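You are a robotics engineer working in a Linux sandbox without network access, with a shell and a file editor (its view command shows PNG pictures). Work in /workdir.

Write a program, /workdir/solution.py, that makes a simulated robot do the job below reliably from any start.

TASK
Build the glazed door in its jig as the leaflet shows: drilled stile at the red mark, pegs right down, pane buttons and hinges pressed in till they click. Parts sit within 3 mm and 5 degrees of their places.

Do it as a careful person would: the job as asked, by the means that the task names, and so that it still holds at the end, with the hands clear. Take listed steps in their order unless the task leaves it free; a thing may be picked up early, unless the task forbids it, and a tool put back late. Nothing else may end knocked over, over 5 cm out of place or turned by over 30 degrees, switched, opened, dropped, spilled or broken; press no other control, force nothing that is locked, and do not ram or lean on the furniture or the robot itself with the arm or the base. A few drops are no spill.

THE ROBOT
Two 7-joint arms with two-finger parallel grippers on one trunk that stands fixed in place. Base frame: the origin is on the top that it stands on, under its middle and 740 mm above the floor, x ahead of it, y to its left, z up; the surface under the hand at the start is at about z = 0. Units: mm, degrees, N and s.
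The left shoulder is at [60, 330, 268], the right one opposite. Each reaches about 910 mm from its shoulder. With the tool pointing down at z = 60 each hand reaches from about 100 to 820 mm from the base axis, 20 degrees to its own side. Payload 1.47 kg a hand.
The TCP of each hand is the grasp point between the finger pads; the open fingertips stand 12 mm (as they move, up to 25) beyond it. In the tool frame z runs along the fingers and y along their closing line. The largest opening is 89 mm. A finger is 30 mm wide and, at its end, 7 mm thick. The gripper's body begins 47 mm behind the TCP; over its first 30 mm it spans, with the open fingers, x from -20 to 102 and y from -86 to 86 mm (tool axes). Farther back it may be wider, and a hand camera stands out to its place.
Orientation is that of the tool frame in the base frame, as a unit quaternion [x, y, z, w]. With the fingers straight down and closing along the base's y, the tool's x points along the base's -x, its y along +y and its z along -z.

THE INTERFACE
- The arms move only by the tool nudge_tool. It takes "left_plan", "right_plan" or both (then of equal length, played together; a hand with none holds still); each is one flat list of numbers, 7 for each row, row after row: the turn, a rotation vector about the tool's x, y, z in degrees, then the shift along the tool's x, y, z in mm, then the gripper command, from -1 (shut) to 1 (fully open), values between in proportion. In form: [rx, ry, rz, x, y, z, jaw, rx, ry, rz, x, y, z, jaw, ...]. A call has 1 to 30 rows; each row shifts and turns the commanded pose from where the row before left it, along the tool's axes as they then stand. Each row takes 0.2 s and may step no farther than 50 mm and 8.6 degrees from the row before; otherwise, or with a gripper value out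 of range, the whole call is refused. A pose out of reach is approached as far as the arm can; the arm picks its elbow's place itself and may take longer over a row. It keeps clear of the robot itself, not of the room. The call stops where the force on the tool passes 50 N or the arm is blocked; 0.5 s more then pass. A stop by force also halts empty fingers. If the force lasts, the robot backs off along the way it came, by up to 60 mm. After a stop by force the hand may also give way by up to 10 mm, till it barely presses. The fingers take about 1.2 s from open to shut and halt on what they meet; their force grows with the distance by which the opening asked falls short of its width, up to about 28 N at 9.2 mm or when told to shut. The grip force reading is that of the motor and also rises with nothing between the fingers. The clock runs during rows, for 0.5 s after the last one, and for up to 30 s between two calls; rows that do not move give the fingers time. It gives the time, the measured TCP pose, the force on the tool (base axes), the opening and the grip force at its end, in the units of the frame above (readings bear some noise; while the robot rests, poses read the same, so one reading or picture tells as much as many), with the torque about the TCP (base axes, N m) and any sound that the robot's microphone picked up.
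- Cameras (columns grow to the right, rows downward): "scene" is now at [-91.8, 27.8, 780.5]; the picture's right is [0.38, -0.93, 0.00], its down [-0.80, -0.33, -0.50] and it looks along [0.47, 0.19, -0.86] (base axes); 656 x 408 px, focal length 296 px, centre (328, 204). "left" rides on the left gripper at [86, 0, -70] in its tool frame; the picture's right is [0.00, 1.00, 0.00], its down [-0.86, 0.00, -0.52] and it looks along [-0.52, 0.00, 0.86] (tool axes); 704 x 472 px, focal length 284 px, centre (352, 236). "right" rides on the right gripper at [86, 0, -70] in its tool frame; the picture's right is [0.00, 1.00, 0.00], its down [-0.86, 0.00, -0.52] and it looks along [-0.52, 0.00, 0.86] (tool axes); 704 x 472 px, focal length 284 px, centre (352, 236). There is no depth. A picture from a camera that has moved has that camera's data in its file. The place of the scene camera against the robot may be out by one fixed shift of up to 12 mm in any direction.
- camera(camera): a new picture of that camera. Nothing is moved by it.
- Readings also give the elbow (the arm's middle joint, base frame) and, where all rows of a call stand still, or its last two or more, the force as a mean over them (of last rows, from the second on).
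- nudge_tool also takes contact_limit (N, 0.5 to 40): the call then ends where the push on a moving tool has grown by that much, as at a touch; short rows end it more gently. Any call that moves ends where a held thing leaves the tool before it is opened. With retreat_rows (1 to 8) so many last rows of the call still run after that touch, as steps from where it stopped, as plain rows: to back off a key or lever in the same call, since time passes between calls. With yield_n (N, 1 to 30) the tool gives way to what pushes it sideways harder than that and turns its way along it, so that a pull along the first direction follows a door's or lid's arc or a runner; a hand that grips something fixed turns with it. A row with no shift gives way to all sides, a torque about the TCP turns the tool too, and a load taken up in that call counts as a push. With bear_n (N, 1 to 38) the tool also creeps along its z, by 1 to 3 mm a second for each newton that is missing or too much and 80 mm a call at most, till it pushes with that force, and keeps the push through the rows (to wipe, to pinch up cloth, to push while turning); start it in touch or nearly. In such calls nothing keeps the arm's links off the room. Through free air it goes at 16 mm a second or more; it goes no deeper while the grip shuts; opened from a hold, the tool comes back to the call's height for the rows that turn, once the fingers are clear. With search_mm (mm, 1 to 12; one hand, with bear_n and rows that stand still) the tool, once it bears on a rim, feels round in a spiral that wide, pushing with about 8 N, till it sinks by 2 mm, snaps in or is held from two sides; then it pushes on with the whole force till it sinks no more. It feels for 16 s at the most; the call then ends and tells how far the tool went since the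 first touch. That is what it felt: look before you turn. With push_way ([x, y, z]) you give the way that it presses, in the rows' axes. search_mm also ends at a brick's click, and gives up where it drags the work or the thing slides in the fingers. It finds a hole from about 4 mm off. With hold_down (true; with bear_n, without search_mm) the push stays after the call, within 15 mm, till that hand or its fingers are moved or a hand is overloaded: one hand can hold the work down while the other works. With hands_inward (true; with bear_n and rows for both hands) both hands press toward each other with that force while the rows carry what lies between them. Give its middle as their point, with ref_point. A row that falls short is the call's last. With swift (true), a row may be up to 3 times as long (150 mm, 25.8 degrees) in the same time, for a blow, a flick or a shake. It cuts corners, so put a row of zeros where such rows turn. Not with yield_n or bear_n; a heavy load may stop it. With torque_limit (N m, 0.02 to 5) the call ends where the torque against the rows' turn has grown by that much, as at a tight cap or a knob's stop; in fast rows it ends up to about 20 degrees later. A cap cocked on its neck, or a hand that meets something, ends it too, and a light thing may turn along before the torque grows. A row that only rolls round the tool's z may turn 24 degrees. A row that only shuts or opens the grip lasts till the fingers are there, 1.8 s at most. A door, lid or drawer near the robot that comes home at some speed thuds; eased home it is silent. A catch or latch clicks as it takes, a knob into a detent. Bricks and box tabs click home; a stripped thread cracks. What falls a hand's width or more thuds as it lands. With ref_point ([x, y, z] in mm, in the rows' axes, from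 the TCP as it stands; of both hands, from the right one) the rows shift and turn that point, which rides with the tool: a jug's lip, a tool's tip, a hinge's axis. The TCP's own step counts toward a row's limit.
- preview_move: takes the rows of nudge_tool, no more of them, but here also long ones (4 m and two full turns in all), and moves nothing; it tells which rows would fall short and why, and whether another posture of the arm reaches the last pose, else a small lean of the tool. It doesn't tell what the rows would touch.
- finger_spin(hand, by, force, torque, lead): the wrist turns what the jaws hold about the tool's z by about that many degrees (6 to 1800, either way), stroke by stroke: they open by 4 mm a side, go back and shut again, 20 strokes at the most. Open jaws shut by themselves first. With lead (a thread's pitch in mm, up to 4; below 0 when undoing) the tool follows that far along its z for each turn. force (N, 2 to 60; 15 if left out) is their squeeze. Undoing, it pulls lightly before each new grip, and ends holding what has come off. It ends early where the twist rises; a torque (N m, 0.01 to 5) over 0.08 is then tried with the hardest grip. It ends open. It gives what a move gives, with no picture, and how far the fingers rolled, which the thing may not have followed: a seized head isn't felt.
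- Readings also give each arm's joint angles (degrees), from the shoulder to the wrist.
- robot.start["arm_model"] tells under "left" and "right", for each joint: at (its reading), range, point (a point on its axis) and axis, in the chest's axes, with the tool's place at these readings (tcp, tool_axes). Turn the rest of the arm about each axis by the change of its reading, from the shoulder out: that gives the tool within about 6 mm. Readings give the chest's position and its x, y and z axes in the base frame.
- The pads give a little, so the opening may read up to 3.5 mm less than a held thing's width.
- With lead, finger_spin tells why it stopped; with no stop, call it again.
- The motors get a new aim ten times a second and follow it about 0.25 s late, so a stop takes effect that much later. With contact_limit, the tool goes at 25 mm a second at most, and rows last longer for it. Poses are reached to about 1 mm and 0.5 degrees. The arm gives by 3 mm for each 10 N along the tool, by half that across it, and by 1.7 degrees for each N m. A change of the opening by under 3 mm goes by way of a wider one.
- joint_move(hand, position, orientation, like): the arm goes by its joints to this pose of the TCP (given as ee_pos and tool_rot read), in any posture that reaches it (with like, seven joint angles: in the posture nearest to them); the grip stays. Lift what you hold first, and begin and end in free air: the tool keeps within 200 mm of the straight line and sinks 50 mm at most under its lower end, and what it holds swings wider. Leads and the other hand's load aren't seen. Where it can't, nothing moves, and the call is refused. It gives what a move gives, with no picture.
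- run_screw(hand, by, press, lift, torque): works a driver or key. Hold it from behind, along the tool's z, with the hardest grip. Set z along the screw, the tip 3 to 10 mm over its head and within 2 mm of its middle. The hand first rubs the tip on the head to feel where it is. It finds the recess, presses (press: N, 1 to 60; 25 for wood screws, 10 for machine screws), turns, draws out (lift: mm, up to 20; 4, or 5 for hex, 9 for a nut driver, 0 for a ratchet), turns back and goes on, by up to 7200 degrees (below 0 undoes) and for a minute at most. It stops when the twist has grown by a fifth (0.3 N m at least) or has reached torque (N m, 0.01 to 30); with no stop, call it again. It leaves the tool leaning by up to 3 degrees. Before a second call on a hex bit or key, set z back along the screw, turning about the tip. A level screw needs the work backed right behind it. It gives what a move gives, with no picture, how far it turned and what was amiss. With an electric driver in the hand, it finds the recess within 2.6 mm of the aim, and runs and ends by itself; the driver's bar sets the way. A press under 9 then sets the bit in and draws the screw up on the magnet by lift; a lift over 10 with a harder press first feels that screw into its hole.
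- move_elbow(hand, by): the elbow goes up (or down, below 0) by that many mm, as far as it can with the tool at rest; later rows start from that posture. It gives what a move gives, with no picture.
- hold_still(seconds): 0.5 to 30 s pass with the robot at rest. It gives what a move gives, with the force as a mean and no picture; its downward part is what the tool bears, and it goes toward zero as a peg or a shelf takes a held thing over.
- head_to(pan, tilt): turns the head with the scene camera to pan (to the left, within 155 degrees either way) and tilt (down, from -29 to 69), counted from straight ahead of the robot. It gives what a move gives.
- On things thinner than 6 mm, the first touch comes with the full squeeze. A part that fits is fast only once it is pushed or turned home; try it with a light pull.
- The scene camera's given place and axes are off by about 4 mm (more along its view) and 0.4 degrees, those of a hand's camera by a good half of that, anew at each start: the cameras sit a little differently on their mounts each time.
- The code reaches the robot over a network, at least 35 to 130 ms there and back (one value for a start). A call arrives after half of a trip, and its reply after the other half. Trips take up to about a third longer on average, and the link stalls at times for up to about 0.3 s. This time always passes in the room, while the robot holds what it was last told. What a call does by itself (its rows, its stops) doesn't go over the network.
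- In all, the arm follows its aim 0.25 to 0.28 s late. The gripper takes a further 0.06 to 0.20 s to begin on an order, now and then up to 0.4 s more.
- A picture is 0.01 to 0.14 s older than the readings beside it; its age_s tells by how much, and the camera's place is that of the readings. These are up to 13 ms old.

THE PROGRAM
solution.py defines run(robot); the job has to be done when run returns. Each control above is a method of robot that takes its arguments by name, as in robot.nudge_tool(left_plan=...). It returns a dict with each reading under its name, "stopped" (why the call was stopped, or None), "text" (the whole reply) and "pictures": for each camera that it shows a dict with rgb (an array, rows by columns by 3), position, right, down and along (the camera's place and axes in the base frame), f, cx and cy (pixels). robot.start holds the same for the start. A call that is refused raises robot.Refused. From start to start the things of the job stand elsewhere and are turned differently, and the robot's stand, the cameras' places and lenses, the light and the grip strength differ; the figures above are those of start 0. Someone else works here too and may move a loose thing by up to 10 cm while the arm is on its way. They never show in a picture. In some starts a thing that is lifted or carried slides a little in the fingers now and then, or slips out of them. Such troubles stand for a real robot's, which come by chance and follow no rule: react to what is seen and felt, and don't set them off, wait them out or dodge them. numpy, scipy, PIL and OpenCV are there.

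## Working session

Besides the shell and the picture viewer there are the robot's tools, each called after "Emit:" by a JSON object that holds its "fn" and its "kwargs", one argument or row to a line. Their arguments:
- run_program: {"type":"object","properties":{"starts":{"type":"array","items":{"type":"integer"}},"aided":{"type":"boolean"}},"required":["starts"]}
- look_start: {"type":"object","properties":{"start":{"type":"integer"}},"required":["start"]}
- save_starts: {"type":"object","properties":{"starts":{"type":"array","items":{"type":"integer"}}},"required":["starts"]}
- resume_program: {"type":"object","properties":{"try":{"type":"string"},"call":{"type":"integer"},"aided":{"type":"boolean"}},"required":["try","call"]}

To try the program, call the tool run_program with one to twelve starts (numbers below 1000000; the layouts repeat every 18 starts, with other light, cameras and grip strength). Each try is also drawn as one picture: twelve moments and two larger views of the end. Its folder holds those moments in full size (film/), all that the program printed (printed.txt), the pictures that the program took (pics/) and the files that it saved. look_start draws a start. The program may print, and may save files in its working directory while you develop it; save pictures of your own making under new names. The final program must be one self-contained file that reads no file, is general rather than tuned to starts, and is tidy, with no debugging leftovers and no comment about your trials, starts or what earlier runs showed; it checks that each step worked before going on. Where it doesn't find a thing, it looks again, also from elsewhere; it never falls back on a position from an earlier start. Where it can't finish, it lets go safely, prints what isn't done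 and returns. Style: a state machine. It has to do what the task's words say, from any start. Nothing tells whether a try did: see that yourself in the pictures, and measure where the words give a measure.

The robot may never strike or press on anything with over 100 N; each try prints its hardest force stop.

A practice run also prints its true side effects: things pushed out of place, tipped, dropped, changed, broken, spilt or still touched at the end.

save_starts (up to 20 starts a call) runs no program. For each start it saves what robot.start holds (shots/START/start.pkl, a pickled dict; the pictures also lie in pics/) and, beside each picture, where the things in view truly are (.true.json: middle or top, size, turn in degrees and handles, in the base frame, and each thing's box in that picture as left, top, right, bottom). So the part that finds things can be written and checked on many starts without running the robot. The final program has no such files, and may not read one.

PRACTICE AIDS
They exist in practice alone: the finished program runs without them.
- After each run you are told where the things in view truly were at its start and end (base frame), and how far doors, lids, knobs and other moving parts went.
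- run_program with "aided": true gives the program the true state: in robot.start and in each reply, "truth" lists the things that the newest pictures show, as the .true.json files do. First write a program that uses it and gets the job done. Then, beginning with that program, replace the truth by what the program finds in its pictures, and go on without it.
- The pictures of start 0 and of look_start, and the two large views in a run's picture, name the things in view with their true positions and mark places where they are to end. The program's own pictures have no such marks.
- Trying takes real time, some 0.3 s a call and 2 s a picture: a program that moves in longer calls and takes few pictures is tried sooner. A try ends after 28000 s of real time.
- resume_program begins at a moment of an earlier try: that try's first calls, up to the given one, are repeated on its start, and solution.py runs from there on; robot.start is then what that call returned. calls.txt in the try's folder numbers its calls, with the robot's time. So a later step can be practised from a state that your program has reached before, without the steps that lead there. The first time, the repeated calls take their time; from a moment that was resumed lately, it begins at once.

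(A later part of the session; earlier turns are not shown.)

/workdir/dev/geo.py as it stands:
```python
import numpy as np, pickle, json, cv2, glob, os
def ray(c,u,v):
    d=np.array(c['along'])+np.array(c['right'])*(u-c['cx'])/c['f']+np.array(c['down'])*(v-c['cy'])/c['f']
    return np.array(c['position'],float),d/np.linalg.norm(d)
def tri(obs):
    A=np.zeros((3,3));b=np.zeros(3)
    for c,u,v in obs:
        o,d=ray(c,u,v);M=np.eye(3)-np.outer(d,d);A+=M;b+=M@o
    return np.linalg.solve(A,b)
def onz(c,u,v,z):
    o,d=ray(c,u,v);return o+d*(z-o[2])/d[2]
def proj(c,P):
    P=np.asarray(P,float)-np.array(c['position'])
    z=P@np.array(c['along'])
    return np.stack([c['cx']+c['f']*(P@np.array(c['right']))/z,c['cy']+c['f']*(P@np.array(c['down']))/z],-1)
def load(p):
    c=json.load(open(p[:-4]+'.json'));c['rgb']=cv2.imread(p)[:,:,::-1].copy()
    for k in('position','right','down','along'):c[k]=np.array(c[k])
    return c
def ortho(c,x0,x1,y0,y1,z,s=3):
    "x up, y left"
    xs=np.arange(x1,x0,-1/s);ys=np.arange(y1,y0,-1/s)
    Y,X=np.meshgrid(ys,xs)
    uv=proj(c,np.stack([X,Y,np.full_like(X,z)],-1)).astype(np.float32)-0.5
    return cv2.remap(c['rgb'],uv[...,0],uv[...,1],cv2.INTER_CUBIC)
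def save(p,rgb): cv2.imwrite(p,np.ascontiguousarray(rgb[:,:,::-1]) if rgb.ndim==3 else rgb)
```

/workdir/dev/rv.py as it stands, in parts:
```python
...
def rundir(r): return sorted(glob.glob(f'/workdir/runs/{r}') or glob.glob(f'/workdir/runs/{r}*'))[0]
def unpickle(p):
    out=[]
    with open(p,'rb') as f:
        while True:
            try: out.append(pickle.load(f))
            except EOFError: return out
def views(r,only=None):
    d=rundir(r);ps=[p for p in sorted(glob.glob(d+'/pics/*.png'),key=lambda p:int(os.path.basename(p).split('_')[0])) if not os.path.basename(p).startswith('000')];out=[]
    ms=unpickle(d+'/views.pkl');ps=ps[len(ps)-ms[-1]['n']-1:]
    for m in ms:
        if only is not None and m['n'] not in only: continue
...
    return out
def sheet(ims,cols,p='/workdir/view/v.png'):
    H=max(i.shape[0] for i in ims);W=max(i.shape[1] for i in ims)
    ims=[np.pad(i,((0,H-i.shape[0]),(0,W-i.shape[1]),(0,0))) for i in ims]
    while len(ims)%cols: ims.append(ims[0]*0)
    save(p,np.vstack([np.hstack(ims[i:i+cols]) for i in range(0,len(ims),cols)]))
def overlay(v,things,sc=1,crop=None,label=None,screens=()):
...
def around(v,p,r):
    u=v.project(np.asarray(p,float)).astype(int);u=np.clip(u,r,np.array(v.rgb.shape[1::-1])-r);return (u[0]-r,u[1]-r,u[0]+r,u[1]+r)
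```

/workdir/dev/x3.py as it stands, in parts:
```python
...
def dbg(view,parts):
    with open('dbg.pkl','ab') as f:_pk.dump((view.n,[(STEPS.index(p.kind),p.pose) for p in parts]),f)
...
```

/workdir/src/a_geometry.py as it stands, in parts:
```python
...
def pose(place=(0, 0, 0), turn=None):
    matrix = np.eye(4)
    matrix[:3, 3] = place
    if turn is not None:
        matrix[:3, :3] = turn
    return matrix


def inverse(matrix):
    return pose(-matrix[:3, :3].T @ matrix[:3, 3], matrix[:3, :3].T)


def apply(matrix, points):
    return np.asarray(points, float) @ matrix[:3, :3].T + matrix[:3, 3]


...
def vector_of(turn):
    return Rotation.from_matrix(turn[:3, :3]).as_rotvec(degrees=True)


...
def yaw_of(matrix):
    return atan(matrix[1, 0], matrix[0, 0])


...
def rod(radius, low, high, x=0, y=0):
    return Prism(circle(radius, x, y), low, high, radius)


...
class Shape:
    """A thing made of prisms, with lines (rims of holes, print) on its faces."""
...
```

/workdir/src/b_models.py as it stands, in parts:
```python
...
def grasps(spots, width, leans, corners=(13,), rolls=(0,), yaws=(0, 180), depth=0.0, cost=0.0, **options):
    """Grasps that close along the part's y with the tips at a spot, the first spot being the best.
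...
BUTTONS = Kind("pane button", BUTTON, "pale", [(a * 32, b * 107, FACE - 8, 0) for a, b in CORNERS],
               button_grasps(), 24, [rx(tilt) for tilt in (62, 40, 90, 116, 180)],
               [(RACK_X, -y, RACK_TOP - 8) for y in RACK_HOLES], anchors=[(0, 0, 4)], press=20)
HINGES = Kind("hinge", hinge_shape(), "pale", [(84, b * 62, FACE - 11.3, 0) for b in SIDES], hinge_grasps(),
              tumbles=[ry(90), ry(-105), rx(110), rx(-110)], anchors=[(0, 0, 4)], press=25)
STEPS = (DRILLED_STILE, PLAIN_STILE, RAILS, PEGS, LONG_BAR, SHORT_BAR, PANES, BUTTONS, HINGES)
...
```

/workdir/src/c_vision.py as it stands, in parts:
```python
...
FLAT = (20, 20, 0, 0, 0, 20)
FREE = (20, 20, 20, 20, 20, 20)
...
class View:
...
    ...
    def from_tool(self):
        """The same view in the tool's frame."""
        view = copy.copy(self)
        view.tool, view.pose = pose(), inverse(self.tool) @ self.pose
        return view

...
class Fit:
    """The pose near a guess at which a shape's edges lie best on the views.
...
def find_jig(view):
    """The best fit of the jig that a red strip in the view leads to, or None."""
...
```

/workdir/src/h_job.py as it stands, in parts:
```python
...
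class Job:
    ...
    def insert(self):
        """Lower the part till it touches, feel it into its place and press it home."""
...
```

```bash
cd /workdir && cat src/c_vision.py src/d_finding.py; cat dev/sv.py dev/rv.py
```

```text
from b_models import *
# --------------------------------------------------------------------------- seeing

FLAT = (20, 20, 0, 0, 0, 20)
FREE = (20, 20, 20, 20, 20, 20)


def reported_pose(picture):
    axes = np.stack([picture["right"], picture["down"], picture["along"]], 1)
    return pose(picture["position"], Rotation.from_matrix(axes).as_matrix())


class View:
    """A picture with its camera's pose and, for a hand camera, the tool's and the table's colour."""

    def __init__(self, picture, tool=None, mount=MOUNT, opening=WIDE, table=None):
        self.rgb = np.asarray(picture["rgb"], np.uint8)
        self.focal, self.table = picture["f"], table
        self.centre = np.array([picture["cx"], picture["cy"]]) - 0.5
        self.tool, self.hand = tool, hand_solids(opening)
        self.pose = reported_pose(picture) if tool is None else tool @ mount
        self._slopes = None

    @property
    def eye(self):
        return self.pose[:3, 3]

    @property
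    def slopes(self):
        """Colour gradients along the columns and the rows, evened for the exposure."""
        if self._slopes is None:
            smooth = cv2.GaussianBlur(self.rgb.astype(np.float32), (0, 0), 0.7)
            smooth *= 120 / max(np.percentile(smooth[::8, ::8], 70), 30) / 8
            self._slopes = cv2.Sobel(smooth, -1, 1, 0), cv2.Sobel(smooth, -1, 0, 1)
        return self._slopes

    def from_tool(self):
        """The same view in the tool's frame."""
        view = copy.copy(self)
        view.tool, view.pose = pose(), inverse(self.tool) @ self.pose
        return view

    def project(self, points):
        local = (points - self.eye) @ self.pose[:3, :3]
        return self.centre + self.focal * local[..., :2] / np.maximum(local[..., 2:], 1e-3)

    def on_level(self, pixels, height):
        """Where the pixels' rays meet a level plane."""
        flat = (np.asarray(pixels, float) - self.centre) / self.focal
        rays = flat @ self.pose[:3, :2].T + self.pose[:3, 2]
        return self.eye + rays * (height - self.eye[2]) / np.minimum(rays[..., 2:], -1e-3)

    def shows(self, points, screens=()):
        """Which points are in the picture and hidden neither by the hand nor by the screens."""
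        pixels = self.project(points)
        seen = ((pixels > 4) & (pixels < np.array(self.rgb.shape[1::-1]) - 5)).all(1)
        if self.tool is not None:
            low = np.flatnonzero(seen & (pixels[:, 1] > self.centre[1]))
            into = inverse(self.tool)
            local, eye = apply(into, points[low]), apply(into, self.eye)
            for solid in self.hand:
                seen[low[solid.hides(local, eye, 1.0)]] = False
        for shape, place in screens:
            into = inverse(place)
            seen[seen] = ~shape.hides(apply(into, points[seen]), apply(into, self.eye))
        return seen

    def nearest_edges(self, pixels, normals, spread):
        """For each pixel, the way along its normal to the likeliest edge, and how clear that is."""
        steps = np.arange(-2.5 * spread - 1, 2.5 * spread + 1.1, 0.5)
        spots = (pixels[:, None] + steps[:, None] * normals[:, None]).astype(np.float32)
        gx, gy = (cv2.remap(slope, spots, None, cv2.INTER_CUBIC) for slope in self.slopes)
        nx, ny = normals.T.astype(np.float32)[:, :, None, None]
        across, along = length(gx * nx + gy * ny), length(gy * nx - gx * ny)
        clear = across ** 2 / (across ** 2 + 25)
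        peaks = (across[:, 1:-1] > across[:, :-2]) & (across[:, 1:-1] >= across[:, 2:])
        worth = peaks * ((across > 2 * along) * clear * np.exp(-0.5 * (steps / spread) ** 2))[:, 1:-1]
        rows, best = np.arange(len(pixels)), worth.argmax(1) + 1
        before, here, after = (across[rows, best + k] for k in (-1, 0, 1))
        found = worth.max(1) > 0
        offsets = steps[best] + 0.25 * (before - after) / np.minimum(before - 2 * here + after, -1e-6)
        return np.where(found, offsets, 0), found * clear[rows, best]


class Trace:
    """The edges of one thing that one view shows, ready to be laid over it."""

    def __init__(self, view, shape, place, screens=(), floor=1.0):
        points, ways = shape.edges_from(apply(inverse(place), view.eye))
        above = apply(place, points)[:, 2] > floor
        seen = above & view.shows(apply(place, points), screens)
        self.view, self.points, self.ways = view, points[seen], ways[seen]
        self.share = seen.sum() / max(above.sum(), 1)

    def compare(self, place, spread):
        """Edge points, pixels moved per mm of their movement, misses in pixels, and weights."""
        view, points = self.view, apply(place, self.points)
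        pixels = view.project(points)
        tangents = unit(view.project(apply(place, self.points + 0.1 * self.ways)) - pixels)
        normals = np.c_[-tangents[:, 1], tangents[:, 0]]
        misses, clear = view.nearest_edges(pixels, normals, spread)
        rates = np.c_[normals * view.focal, -(normals * (pixels - view.centre)).sum(1)]
        rates = rates @ view.pose[:3, :3].T / ((points - view.eye) @ view.pose[:3, 2])[:, None]
        return points, rates, misses, clear / (1 + (misses / (0.7 * spread)) ** 2) ** 2


def traces_of(views, shape, place, screens=(), floor=1.0):
    traces = [Trace(view, shape, place, screens, floor) for view in views]
    return [trace for trace in traces if len(trace.points) >= 8]


def motion_rates(points, rates, pivot):
    return np.c_[rates, np.radians(np.cross(points - pivot, rates))]


class Fit:
    """The pose near a guess at which a shape's edges lie best on the views.

    freedom tells how far the guess may be off in x, y, z and about them; score is the part of
    the edges in view that the pictures bear out, share the most of them that one view shows.
    """

    def __init__(self, shape, guess, views, freedom=FLAT, spreads=(3, 2, 1), screens=(), floor=1.0):
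        self.pose, self.score, self.share = guess, 0.0, 0.0
        freedom, change = np.array(freedom, float), np.zeros(6)
        for spread in spreads:
            traces = traces_of(views, shape, self.pose, screens, floor)
            if not traces:
                return
            for _ in range(3):
                points, rates, misses, weights = map(np.concatenate, zip(
                    *(trace.compare(self.pose, spread) for trace in traces)))
                rows = motion_rates(points, rates, self.pose[:3, 3]) * freedom
                weighted = rows.T * weights / spread ** 2
                change += np.linalg.solve(weighted @ rows + np.eye(6), weighted @ misses - change)
                self.pose = moved(guess, change * freedom)
        self.score = np.concatenate([trace.compare(self.pose, 2)[3] for trace in traces]).mean()
        self.share = max(trace.share for trace in traces)


def calibrate(views, mount, jig, jig_is_rough):
    """The camera's true mount and the jig's pose, from one hand's views of the empty jig."""
    freedom = np.r_[(10, 10, 0.2, 0, 0, 5) if jig_is_rough else (0.3, 0.3, 0.2, 0, 0, 0.1),
                    (2, 2, 2, 0.3, 0.3, 0.3)]
    change, first_jig, first_mount = np.zeros(12), jig, mount
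    for spread in (6, 5, 4, 3, 2, 2, 1, 1, 1):
        normal, pull = np.eye(12), -change
        for trace in traces_of(views, JIG, jig):
            points, rates, misses, weights = trace.compare(jig, spread)
            own = motion_rates(points, rates, trace.view.eye) @ np.kron(np.eye(2), trace.view.tool[:3, :3])
            rows = np.c_[motion_rates(points, rates, jig[:3, 3]), -own] * freedom
            weighted = rows.T * weights / (3 * spread) ** 2
            normal, pull = normal + weighted @ rows, pull + weighted @ misses
        change = change + np.linalg.solve(normal, pull)
        jig, mount = moved(first_jig, (change * freedom)[:6]), moved(first_mount, (change * freedom)[6:])
        for view in views:
            view.pose = view.tool @ mount
    return mount, jig


def find_jig(view):
    """The best fit of the jig that a red strip in the view leads to, or None."""
    red, green, blue = np.moveaxis(view.rgb.astype(float), 2, 0)
    mask = ((red > 1.7 * green) & (green < 1.4 * blue + 8) & (red > 70)).astype(np.uint8)
    count, labels = cv2.connectedComponents(cv2.dilate(mask, np.ones((7, 7))))
    fits = []
    for label in range(1, count):
        pixels = np.argwhere((labels == label) & (mask > 0))[:, ::-1]
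        points = view.on_level(pixels, 16)[:, :2]
        middle, size, angle = cv2.minAreaRect(points.astype(np.float32))
        if 150 < max(size) < 210 and min(size) < 40:
            for yaw in np.array([0, 180]) + angle + (90 if size[0] > size[1] else 0):
                guess = pose((*middle, 0), rz(yaw)) @ pose((-110.5, 0, 0))
                fits.append(Fit(JIG, guess, [view], (20, 20, 5, 0, 0, 10), (6, 4, 2, 1)))
    fits = [fit for fit in fits if fit.share > 0.3 and fit.score > 0.4]
    return max(fits, key=lambda fit: fit.score, default=None)

from c_vision import *
# --------------------------------------------------------------------------- finding the parts


def colours_of(view):
    """Each pixel's redness, yellowness and brightness, as logarithms."""
    red, green, blue = np.moveaxis(np.log(cv2.GaussianBlur(view.rgb.astype(np.float32), (0, 0), 0.9) + 5), 2, 0)
    return np.dstack([red - green, green - blue, green])


def table_colour(view):
    colours = colours_of(view)
    red, yellow, bright = np.moveaxis(colours, 2, 0)
    return np.median(colours[(red > 0) & (red < 0.24) & (yellow > 0.26) & (bright > 4.3)], 0)


def paint(size, shape, place, project):
    """The shape's silhouette, in a picture whose pixels the function gives for points."""
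    image = np.zeros(size, np.uint8)
    for solid in shape.solids:
        corners = np.clip(project(apply(place, solid.corners)), -3000, 3000)
        cv2.fillConvexPoly(image, cv2.convexHull(np.round(corners * 16).astype(np.int32)), 1, shift=4)
    return image


def grown(image, pixels):
    return cv2.dilate(image, cv2.getStructuringElement(cv2.MORPH_ELLIPSE, (2 * pixels + 1,) * 2))


def stencil(inside, blur=1):
    """Weights that ask for a colour within a silhouette and against it round about."""
    core, ring = inside & (1 - grown(1 - inside, 1)), grown(inside, 3 * blur) - grown(inside, blur)
    return (core / max(core.sum(), 1) - ring / max(ring.sum(), 1)).astype(np.float32) / 2


def height_under(point, things):
    """The height of what lies on the bench under a point."""
    column = np.array([(*point[:2], z) for z in np.arange(0.5, 48)])
    filled = np.any([shape.distance(apply(inverse(place), column)) < 0 for shape, place in things], 0)
    return np.flatnonzero(filled).max(initial=-1) + 1.0


def on_bench(points, jig, margin=0):
    x, y, _ = apply(inverse(jig), points).T
    return np.min([x - BENCH[0], BENCH[1] - x, y - BENCH[2], BENCH[3] - y], 0) > margin


class Search:
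    """Looks for parts in one view: by colour and silhouette first, then by their edges."""

    def __init__(self, view, jig, screens):
        self.view, self.jig, self.screens = view, jig, screens
        rows, columns = self.size = view.rgb.shape[:2]
        points = view.on_level(np.dstack(np.meshgrid(np.arange(1.5, columns, 4), np.arange(1.5, rows, 4))), 10)
        seen = self.covers(points.reshape(-1, 3)).reshape(points.shape[:2])
        self.open = cv2.resize(seen.astype(np.uint8), (columns, rows), interpolation=cv2.INTER_NEAREST)
        red, yellow, bright = np.moveaxis(colours_of(view) - view.table, 2, 0)
        bare = (np.abs(red) < 0.03) & (np.abs(yellow) < 0.08) & (self.open > 0)
        bright = bright - (np.median(bright[bare]) if bare.sum() > 5000 else 0)
        self.tones = {"wood": (red - 0.15 * yellow > 0.035) & (red - yellow < 0.07),
                      "brown": (red > 0.13) & (bright < -0.7),
                      "pale": (yellow < -0.11) & (red > -0.16) & (red < 0.01),
                      "glass": (red < -0.06) & (bright - 5 * yellow > 1.08)}

    def covers(self, points):
        """Which points are in plain view."""
        away = points - self.view.eye
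        seen = length(away[:, :2]) < -2.2 * away[:, 2]
        seen[seen] = self.view.shows(points[seen], self.screens)
        return seen

    def evidence(self, kind, others):
        """1 where the picture has the kind's colour, -1 where not, 0 where that tells nothing."""
        coloured, taken = self.tones[kind.tone], np.zeros(self.size, np.uint8)
        for part in others:
            if (part.middle - self.view.eye) @ self.view.pose[:3, 2] > 30:
                taken |= paint(self.size, part.kind.shape, part.pose, self.view.project)
        return (np.where(coloured, 1.0 - grown(taken, 2), -1) * self.open).astype(np.float32)

    def matches(self, evidence, pixels, shape, turn, level):
        """Ratings and poses, the best first, of a shape that lies on a level and covers a blob."""
        eye, step = self.view.eye, max(shape.reach / 36, 0.9)
        height = level - ((shape.corners - shape.middle) @ turn[2]).min()
        blob = self.view.on_level(pixels, height)
        middle = (blob.min(0) + blob.max(0)) / 2
        half = int(1.6 * shape.reach / step)
        play = int(min(np.ptp(blob, axis=0).max() / 2 / step + 4, 110))
        ticks = np.arange(-half - play, half + play + 1) * step
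        grid = middle + np.stack(np.meshgrid(ticks, ticks, 0), -1)[:, :, 0]
        patch = cv2.remap(evidence, self.view.project(grid).astype(np.float32), None, cv2.INTER_LINEAR)

        def flatten(points):
            return (eye + (points - eye) * (height - eye[2]) / (points - eye)[:, 2:] - middle)[:, :2] / step + half

        found = []
        for yaw in range(0, 360, 4 if shape.reach > 45 else 12):
            place = pose(middle, rz(yaw) @ turn) @ pose(-shape.middle)
            weights = stencil(paint((2 * half + 1,) * 2, shape, place, flatten))
            _, rating, _, spot = cv2.minMaxLoc(cv2.matchTemplate(patch, weights, cv2.TM_CCORR))
            found.append((rating, pose((*(np.array(spot) - play) * step, 0)) @ place))
        return [match for k, match in enumerate(found)
                if found[k - 1][0] < match[0] >= found[(k + 1) % len(found)][0]]

    def guesses(self, kind, evidence, things, turns):
        """For each blob of the kind's colour, the poses that fit it best."""
        count, labels, boxes, _ = cv2.connectedComponentsWithStats(
            cv2.morphologyEx((evidence > 0).astype(np.uint8), cv2.MORPH_OPEN, np.ones((3, 3))))
        size = np.prod(np.sort(np.ptp(kind.shape.corners, axis=0))[::2])
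        for label in range(1, count):
            left, top, wide, high, area = boxes[label]
            pixels = np.argwhere(labels[top:top + high, left:left + wide] == label)[:, ::-1] + (left, top)
            spot, beside, below = self.view.on_level(pixels.mean(0) + [(0, 0), (1, 0), (0, 1)], 10)
            area = area * length(np.cross(beside - spot, below - spot))
            if not (0.3 * size < area < 9 * kind.shape.reach ** 2 and on_bench(spot, self.jig, -30)):
                continue
            levels = {height_under(self.view.on_level(pixels.mean(0), z), things) for z in (10, 25)}
            levels |= {PANE_REST} if kind is PANES else {0.0}
            found = sorted((match for turn in turns for level in levels
                            for match in self.matches(evidence, pixels, kind.shape, turn, level)),
                           key=lambda match: -match[0])
            yield [place for rating, place in found[:4] if rating > max(0.5, found[0][0] - 0.12)]

    def judge(self, kind, guess, evidence, least=0.55, clear=1.0):
        """The part near a guess, with its worth: how well both edges and colour bear it out.

        At least so much of it has to be in view, and edges that score as clear suffice.
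        A part in the rack counts for more; there, the pegs are of its colour and only edges tell.
        """
        screens = self.screens + [(JIG_BULK, self.jig)]
        scale = self.view.focal / length(guess[:3, 3] - self.view.eye)
        spreads = (4, 2, 1) if kind.shape.reach * scale > 28 else (2, 1)
        fit = Fit(kind.shape, guess, [self.view], FLAT, spreads, screens)
        weights = stencil(paint(self.size, kind.shape, fit.pose, self.view.project), round(0.6 + 1.2 * scale))
        colour = (weights * evidence).sum()
        if fit.share < least or fit.score < 0.3:
            return None
        if any(gap(fit.pose, self.jig @ home)[0] < 2.5 for home in kind.homes) and fit.pose[2, 2] > 0.99:
            colour = 1.3 if kind is PEGS else 1.3 * colour
        if fit.score < clear and colour < max(least, 0.72 * np.abs(weights * evidence).sum()):
            return None
        if fit.score < clear and kind in (DRILLED_STILE, PLAIN_STILE) and fit.pose[2, 2] > 0.9:
            rims = Fit(CUP_RIMS, fit.pose, [self.view], (1, 1, 0, 0, 0, 0.3), (2,), screens)
            if rims.share < 0.4 or (rims.score > 0.35) != (kind is DRILLED_STILE):
                return None
        return Part(kind, fit.pose, fit.score + colour + fit.share / 2, [self.view])

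    def find(self, kinds, others, tumbled=(BUTTONS,)):
        """The parts of these kinds that the view shows besides the others, the surest first."""
        found, taken = [], np.zeros(self.size, np.uint8)
        for small in (False, True):
            known, seen = others + found, []
            things = [(JIG_BULK, self.jig)] + [(part.kind.shape, part.pose) for part in known]
            for kind in (kind for kind in kinds if kind.round == small):
                evidence = self.evidence(kind, known)
                turns = [np.eye(3)] + (kind.tumbles if kind in tumbled else [])
                guesses = itertools.chain([self.jig @ home for home in kind.homes],
                                          *self.guesses(kind, evidence, things, turns))
                seen += filter(None, (self.judge(kind, guess, evidence) for guess in guesses))
            for part in sorted(seen, key=lambda part: -part.worth):
                inside = paint(self.size, part.kind.shape, part.pose, self.view.project)
                if (inside & taken).sum() < 0.35 * inside.sum():
                    found.append(part)
                    taken |= inside
        return found
from rv import *
# sv.py RUN scale cols n[:x0,y0,x1,y1] ... (n = view number, negative from the end); overlays dbg poses
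r,sc,cols=sys.argv[1],float(sys.argv[2]),int(sys.argv[3]);ims=[]
ns=[m['n'] for m in unpickle(rundir(r)+'/views.pkl')];D=dict(unpickle(rundir(r)+'/dbg.pkl')) if os.path.exists(rundir(r)+'/dbg.pkl') else {}
for k in sys.argv[4:]:
    k,_,crop=k.partition(':');n=int(k);n=ns[n] if n<0 else n;v=views(r,[n])[0];th=[(STEPS[i].shape,p) for i,p in D.get(n,[])]
    crop=[int(x) for x in crop.split(',')] if crop else None
    if crop and len(crop)==1: crop=around(v,apply(th[0][1],th[0][0].middle),crop[0])
    ims.append(overlay(v,th,sc,crop,str(n)))
sheet(ims,cols)
import sys,glob,pickle;sys.path.insert(0,'/workdir/src')
import importlib,os
for _f in sorted(glob.glob('/workdir/src/[a-z]_*.py')):
    try: globals().update({k:v for k,v in vars(importlib.import_module(os.path.basename(_f)[:-3])).items() if not k.startswith('__')})
    except Exception as e: print('import',_f,repr(e))
from geo import load,save
np.set_printoptions(suppress=True,precision=2,linewidth=200)
def rundir(r): return sorted(glob.glob(f'/workdir/runs/{r}') or glob.glob(f'/workdir/runs/{r}*'))[0]
def unpickle(p):
    out=[]
    with open(p,'rb') as f:
        while True:
            try: out.append(pickle.load(f))
            except EOFError: return out
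def views(r,only=None):
    d=rundir(r);ps=[p for p in sorted(glob.glob(d+'/pics/*.png'),key=lambda p:int(os.path.basename(p).split('_')[0])) if not os.path.basename(p).startswith('000')];out=[]
    ms=unpickle(d+'/views.pkl');ps=ps[len(ps)-ms[-1]['n']-1:]
    for m in ms:
        if only is not None and m['n'] not in only: continue
        v=View(load(ps[m['n']]),m['tool'],m['mount'],m['opening'],m.get('table'));v.aim=m.get('aim');v.n=m['n'];v.side=m['side'];v.file=ps[m['n']];out.append(v)
    return out
def sheet(ims,cols,p='/workdir/view/v.png'):
    H=max(i.shape[0] for i in ims);W=max(i.shape[1] for i in ims)
    ims=[np.pad(i,((0,H-i.shape[0]),(0,W-i.shape[1]),(0,0))) for i in ims]
    while len(ims)%cols: ims.append(ims[0]*0)
    save(p,np.vstack([np.hstack(ims[i:i+cols]) for i in range(0,len(ims),cols)]))
def overlay(v,things,sc=1,crop=None,label=None,screens=()):
    x0,y0,x1,y1=crop if crop is not None else (0,0,v.rgb.shape[1],v.rgb.shape[0])
    im=cv2.resize(v.rgb[y0:y1,x0:x1],None,fx=sc,fy=sc,interpolation=cv2.INTER_CUBIC if sc>1 else cv2.INTER_AREA)
    for i,(s,p) in enumerate(things):
        t=Trace(v,s,p,screens)
        for u in (v.project(apply(p,t.points))-(x0,y0)+.5)*sc-.5:
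            if 0<=u[0]<im.shape[1]-1 and 0<=u[1]<im.shape[0]-1: im[int(u[1]+.5),int(u[0]+.5)]=[(255,0,0),(0,0,255),(255,0,255),(0,255,255)][i%4]
    if label: cv2.putText(im,label,(2,12),0,0.42,(255,0,0),1)
    return im
def around(v,p,r):
    u=v.project(np.asarray(p,float)).astype(int);u=np.clip(u,r,np.array(v.rgb.shape[1::-1])-r);return (u[0]-r,u[1]-r,u[0]+r,u[1]+r)
```

```bash
cd /workdir/dev && python3 sv.py 011_start10 1.5 3 2:210,100,490,420 3:210,100,490,420 4:210,100,490,420 49:210,120,490,400 51:210,120,490,400 52:210,120,490,400
```

```text
(no output)
```

View /workdir/view/v.png

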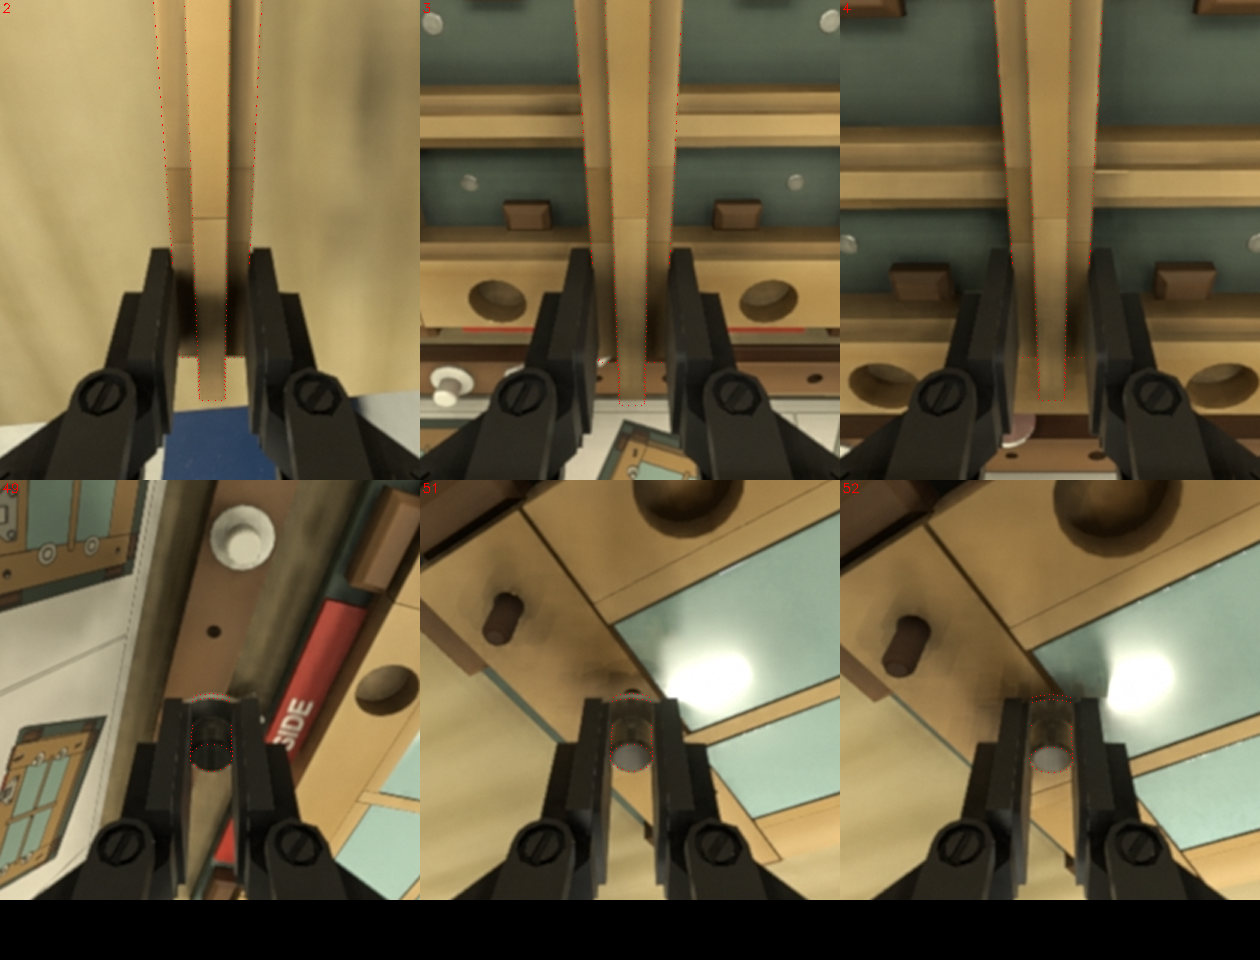

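```bash
cd /workdir/dev && cat > /tmp/a.py <<'E'
import sys;sys.path.insert(0,'/workdir/dev')
from rv import *
r='011_start10';D=dict(unpickle(rundir(r)+'/dbg.pkl'))
V={v.n:v for v in views(r,[5,48,51,88,94,99,89,91])}
ims=[overlay(V[5],[],1,(190,60,510,380),'5'),overlay(V[48],[],4,around(V[48],D[48][0][1][:3,3]+(0,0,12),40),'48'),overlay(V[51],[],4,(312,250,392,330),'51'),overlay(V[88],[(HINGES.shape,D[88][0][1])],2,(272,160,432,320),'88'),overlay(V[89],[(HINGES.shape,D[89][0][1])],2,(272,190,432,350),'89'),overlay(V[91],[],2,(272,190,432,350),'91'),overlay(V[94],[],1,(190,100,510,420),'94'),overlay(V[99],[],1,(190,100,510,420),'99')]
sheet(ims,4)
E
python3 /tmp/a.py
```

```text
(no output)
```

View /workdir/view/v.png

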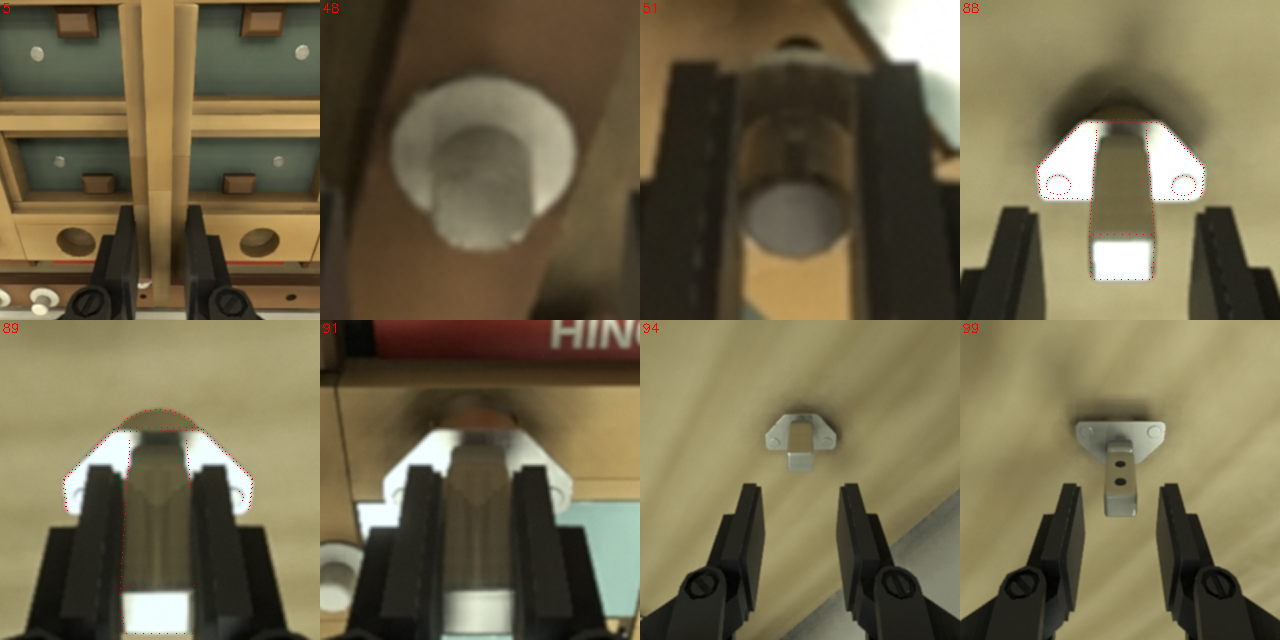

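```bash
cd /workdir/dev && cat ../src/a_geometry.py | sed -n 75,222p; cat > /tmp/a.py <<'E'
import sys;sys.path.insert(0,'/workdir/dev')
from rv import *
r='011_start10';D=dict(unpickle(rundir(r)+'/dbg.pkl'))
V={v.n:v for v in views(r,range(87,100))}
print(sorted(k for k in D if k>86))
g=D[98][0][1]
f=Fit(HINGES.shape,g,[V[k] for k in (94,96,97,98,99)],FREE,(4,2,1));print(f.pose[:3,3],vector_of(f.pose),f.score)
ims=[]
for k in (94,96,97,98,99):
    h=Fit(HINGES.shape,g,[V[k]],FLAT,(4,2,1));print(k,h.pose[:3,3],yaw_of(h.pose),h.score,h.share)
    ims.append(overlay(V[k],[(HINGES.shape,f.pose)],3,around(V[k],f.pose[:3,3]+(0,0,35),60),str(k)))
ims.append(overlay(V[93],[(HINGES.shape,D[93][0][1])],3,around(V[93],D[93][0][1][:3,3]+(0,0,35),60),'93'))
sheet(ims,3)
E
python3 /tmp/a.py
```

```text
def length(vectors):
    return np.linalg.norm(vectors, axis=-1)


def unit(vectors):
    return vectors / np.maximum(length(vectors), 1e-9)[..., None]


def atan(y, x):
    return np.degrees(np.arctan2(y, x))


def acos(value):
    return np.degrees(np.arccos(np.clip(value, -1, 1)))


def wrap(angle):
    return (angle + 180) % 360 - 180


def yaw_of(matrix):
    return atan(matrix[1, 0], matrix[0, 0])


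def gap(first, second):
    """Distance and angle between two poses."""
    return length(first[:3, 3] - second[:3, 3]), length(vector_of(inverse(first) @ second))


class Prism:
    """A convex outline (anticlockwise) drawn out from one height to another."""

    def __init__(self, outline, low, high, radius=None):
        self.outline, self.low, self.high = np.array(outline, float), low, high
        self.radius = radius
        sides = unit(np.roll(self.outline, -1, 0) - self.outline)
        outward = np.c_[sides[:, 1], -sides[:, 0], np.zeros(len(sides))]
        self.normals = np.vstack([outward, UP, -UP])
        self.limits = np.r_[(outward[:, :2] * self.outline).sum(1), high, -low]
        self.corners = np.array([(*corner, z) for corner in self.outline for z in (low, high)])

    def distance(self, points):
        """About how far the points are outside; below zero inside."""
        return (points @ self.normals.T - self.limits).max(-1)

    def hides(self, points, eye, margin):
        room = self.limits + margin - points @ self.normals.T
        rate = (eye - points) @ self.normals.T
        rate[np.abs(rate) < 1e-9] = 1e-9
        cut = room / rate
        return np.where(rate < 0, cut, 0).max(1) < np.where(rate > 0, cut, 1).min(1)

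    def edges(self):
        lines = loop(self.outline, self.low) + loop(self.outline, self.high)
        if self.radius is None:
            lines += [((*corner, self.low), (*corner, self.high)) for corner in self.outline]
        return lines


def rectangle(x0, x1, y0, y1):
    (x0, x1), (y0, y1) = sorted((x0, x1)), sorted((y0, y1))
    return [(x0, y0), (x1, y0), (x1, y1), (x0, y1)]


def circle(radius, x=0, y=0, count=20):
    """An outline whose sides touch the circle."""
    angles = np.arange(count) * 2 * np.pi / count
    return np.c_[np.cos(angles), np.sin(angles)] * radius / np.cos(np.pi / count) + (x, y)


def loop(outline, height):
    return [((*a, height), (*b, height)) for a, b in zip(outline, np.roll(outline, -1, 0))]


def box(x0, x1, y0, y1, low, high):
    return Prism(rectangle(x0, x1, y0, y1), low, high)


def rod(radius, low, high, x=0, y=0):
    return Prism(circle(radius, x, y), low, high, radius)


def dotted(lines, spacing):
    """Points along the lines, and the way that the line runs at each."""
    points, ways = [np.zeros((0, 3))], [np.zeros((0, 3))]
    for start, end in np.array(lines, float).reshape(-1, 2, 3):
        count = max(1, round(length(end - start) / spacing))
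        points.append(start + np.outer((np.arange(count) + 0.5) / count, end - start))
        ways.append(np.tile(unit(end - start), (count, 1)))
    return np.vstack(points), np.vstack(ways)


class Shape:
    """A thing made of prisms, with lines (rims of holes, print) on its faces."""

    def __init__(self, solids, marks=(), spacing=2.5):
        self.solids, self.spacing = solids, spacing
        points, ways = dotted([line for solid in solids for line in solid.edges()], spacing)
        first = unit(np.cross(ways, (0.31, 0.53, 0.79)))
        second = np.cross(ways, first)
        filled = sum(self.distance(points + 0.4 * (np.cos(a) * first + np.sin(a) * second)) < 0
                     for a in np.arange(16) * np.pi / 8)
        sharp = filled <= 7
        mark_points, mark_ways = dotted(marks, spacing)
        self.points = np.vstack([points[sharp], mark_points])
        self.ways = np.vstack([ways[sharp], mark_ways])
        self.corners = np.vstack([solid.corners for solid in solids])
        self.middle = (self.corners.min(0) + self.corners.max(0)) / 2
        self.reach = length(self.corners - self.middle).max()

    def distance(self, points):
        return np.min([solid.distance(points) for solid in self.solids], 0)

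    def hides(self, points, eye, margin=-0.3):
        return np.any([solid.hides(points, eye, margin) for solid in self.solids], 0)

    def edges_from(self, eye):
        """The edge points that an eye sees, with the outlines of the round solids."""
        lines = []
        for solid in self.solids:
            middle = solid.outline.mean(0)
            away = eye[:2] - middle
            if solid.radius and length(away) > 1.5 * solid.radius:
                for side in (1, -1):
                    angle = atan(away[1], away[0]) + side * acos(solid.radius / length(away))
                    spot = middle + solid.radius * rz(angle)[:2, 0]
                    lines.append(((*spot, solid.low), (*spot, solid.high)))
        points, ways = dotted(lines, self.spacing)
        points, ways = np.vstack([self.points, points]), np.vstack([self.ways, ways])
        seen = ~self.hides(points, eye)
        return points[seen], ways[seen]


class Balls:
    """A thing made of balls, to keep clear of and not to see through."""

    def __init__(self, middles, radii):
        self.middles, self.radii, self.middle = middles, radii, middles.mean(0)
        self.reach = (length(middles - self.middle) + radii).max()

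    def distance(self, points):
        return (length(points[:, None] - self.middles) - self.radii).min(1)

    def hides(self, points, eye):
        rays, middles = points - eye, self.middles - eye
        nearest = np.clip(rays @ middles.T / length(rays)[:, None] ** 2, 0, 1)
        return (length(nearest[..., None] * rays[:, None] - middles) < self.radii).any(1)
[87, 88, 89, 90, 91, 92, 93, 98]
[583.15 531.08  -0.59] [  0.5    0.25 124.23] 0.5264335410940681
94 [583.15 531.39   0.  ] 123.87648893382809 0.5360319324260412 1.0
96 [582.97 531.93   0.  ] 123.54834739071491 0.544961291846359 1.0
97 [584.28 531.24   0.  ] 124.54514488538989 0.5910194357368561 1.0
98 [583.59 530.77   0.  ] 124.03664916195397 0.5532625638148796 1.0
99 [583.45 530.77   0.  ] 123.7090919840723 0.5444330003598626 1.0
```

View /workdir/view/v.png

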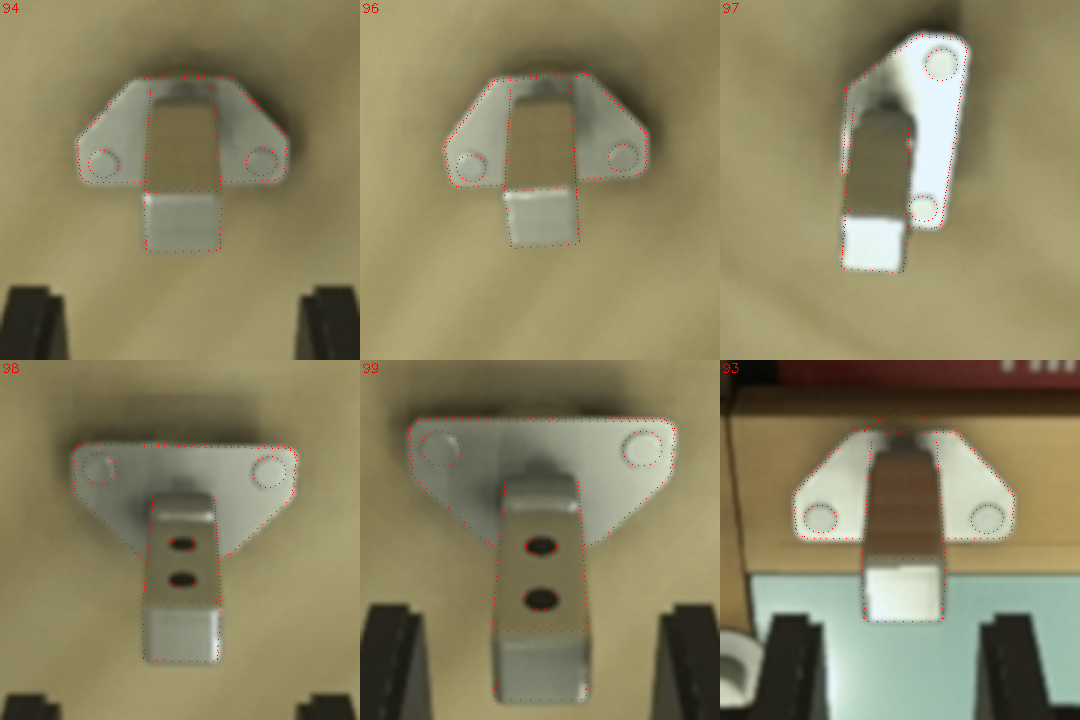

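```bash
cd /workdir/dev && cat > /tmp/a.py <<'E'
import sys;sys.path.insert(0,'/workdir/dev')
from rv import *
r='011_start10';D=dict(unpickle(rundir(r)+'/dbg.pkl'))
bs=[k for k in D if STEPS[D[k][0][0]] is BUTTONS];V={v.n:v for v in views(r,bs)}
print(bs)
import itertools
res=[]
for rt,ht,rk,hk,top in itertools.product((4.8,5.2,5.6),(22,),(6,6.3),(20.5,21.2),(9.6,10.2,11)):
    S=Shape([rod(2.6,0,9),rod(12,8,top),rod(rk,9,hk),rod(rt,9,ht)],spacing=1.5);sc=[];ps=[]
    for k in (49,50,51,56,57,58,63,64,65):
        g=inverse(BUTTONS.grasps[0].tool);f=Fit(S,g,[V[k].from_tool()],(3,.3,3,.3,1,.3),(4,2,1),floor=-np.inf);sc.append(f.score);ps.append(apply(f.pose,(0,0,16))-apply(g,(0,0,16)))
    s2=[Fit(S,D[k][0][1],[V[k]],FLAT,(2,1),floor=D[k][0][1][2,3]+7).score for k in (47,48,53,54,55,60,61,62,67)]
    res.append((np.mean(sc)+np.mean(s2),rt,rk,hk,top,np.mean(sc),np.mean(s2),*np.mean(ps,0),*np.std(ps,0)))
print(np.array(sorted(res)[::-1][:6]))
import pickle
for s in range(0,18,2):
    st=pickle.load(open(f'/workdir/shots/{s}/start.pkl','rb'));f=find_jig(View(st['pictures']['scene']));g=[find_jig(View(st['pictures'][c])) for c in('left','right')]
    print(s,f and (f.pose[:3,3],round(f.score,2)),[h and h.pose[:2,3] for h in g])
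E
python3 /tmp/a.py 2>&1 | head -30
```

```text
[47, 48, 49, 50, 51, 52, 53, 54, 55, 56, 57, 58, 59, 60, 61, 62, 63, 64, 65, 66, 67, 70, 71, 72, 73, 74, 75, 76, 80, 81, 82, 83, 84, 85, 86]
[[ 1.17  5.6   6.3  21.2   9.6   0.48  0.68 -1.32  0.03  2.67  1.01  0.05  0.74]
 [ 1.16  5.2   6.3  20.5   9.6   0.5   0.66 -0.96 -0.    2.01  0.61  0.03  0.18]
 [ 1.15  5.6   6.3  21.2  10.2   0.51  0.64 -0.74  0.02  2.01  0.7   0.04  0.71]
 [ 1.15  5.2   6.3  21.2  10.2   0.53  0.62 -0.52  0.01  1.73  0.7   0.03  0.33]
 [ 1.15  5.2   6.3  21.2   9.6   0.49  0.66 -1.   -0.    2.29  0.81  0.03  0.41]
 [ 1.14  5.2   6.3  20.5  10.2   0.54  0.6  -0.23  0.    1.33  1.01  0.04  0.82]]
0 (array([329.78, 113.04,   9.46]), np.float64(0.48)) [array([330.  , 109.64]), array([332.61, 109.53])]
2 (array([272.92,  53.75,   7.28]), np.float64(0.53)) [array([279.69,  60.8 ]), array([281.76,  60.17])]
4 (array([ 473.5 , -293.77,    6.46]), np.float64(0.57)) [array([ 473.88, -288.42]), array([ 471.11, -291.85])]
6 (array([331.34, 120.91,   4.83]), np.float64(0.58)) [array([330.47, 113.02]), array([327.44, 110.87])]
8 (array([332.12, 105.29,  10.09]), np.float64(0.51)) [array([329.08, 109.95]), array([326.49, 111.93])]
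10 None [array([328.3 ,   8.56]), array([330.98,  10.26])]
12 (array([330.06,   9.7 ,   7.16]), np.float64(0.55)) [array([327.05,   8.87]), array([331.05,   9.2 ])]
14 (array([ 326.19, -290.65,    4.19]), np.float64(0.45)) [array([ 327.52, -292.9 ]), array([ 327.92, -292.3 ])]
16 (array([325.56,  12.94,   6.94]), np.float64(0.52)) [array([331.49,   6.96]), array([330.65,  11.75])]
```

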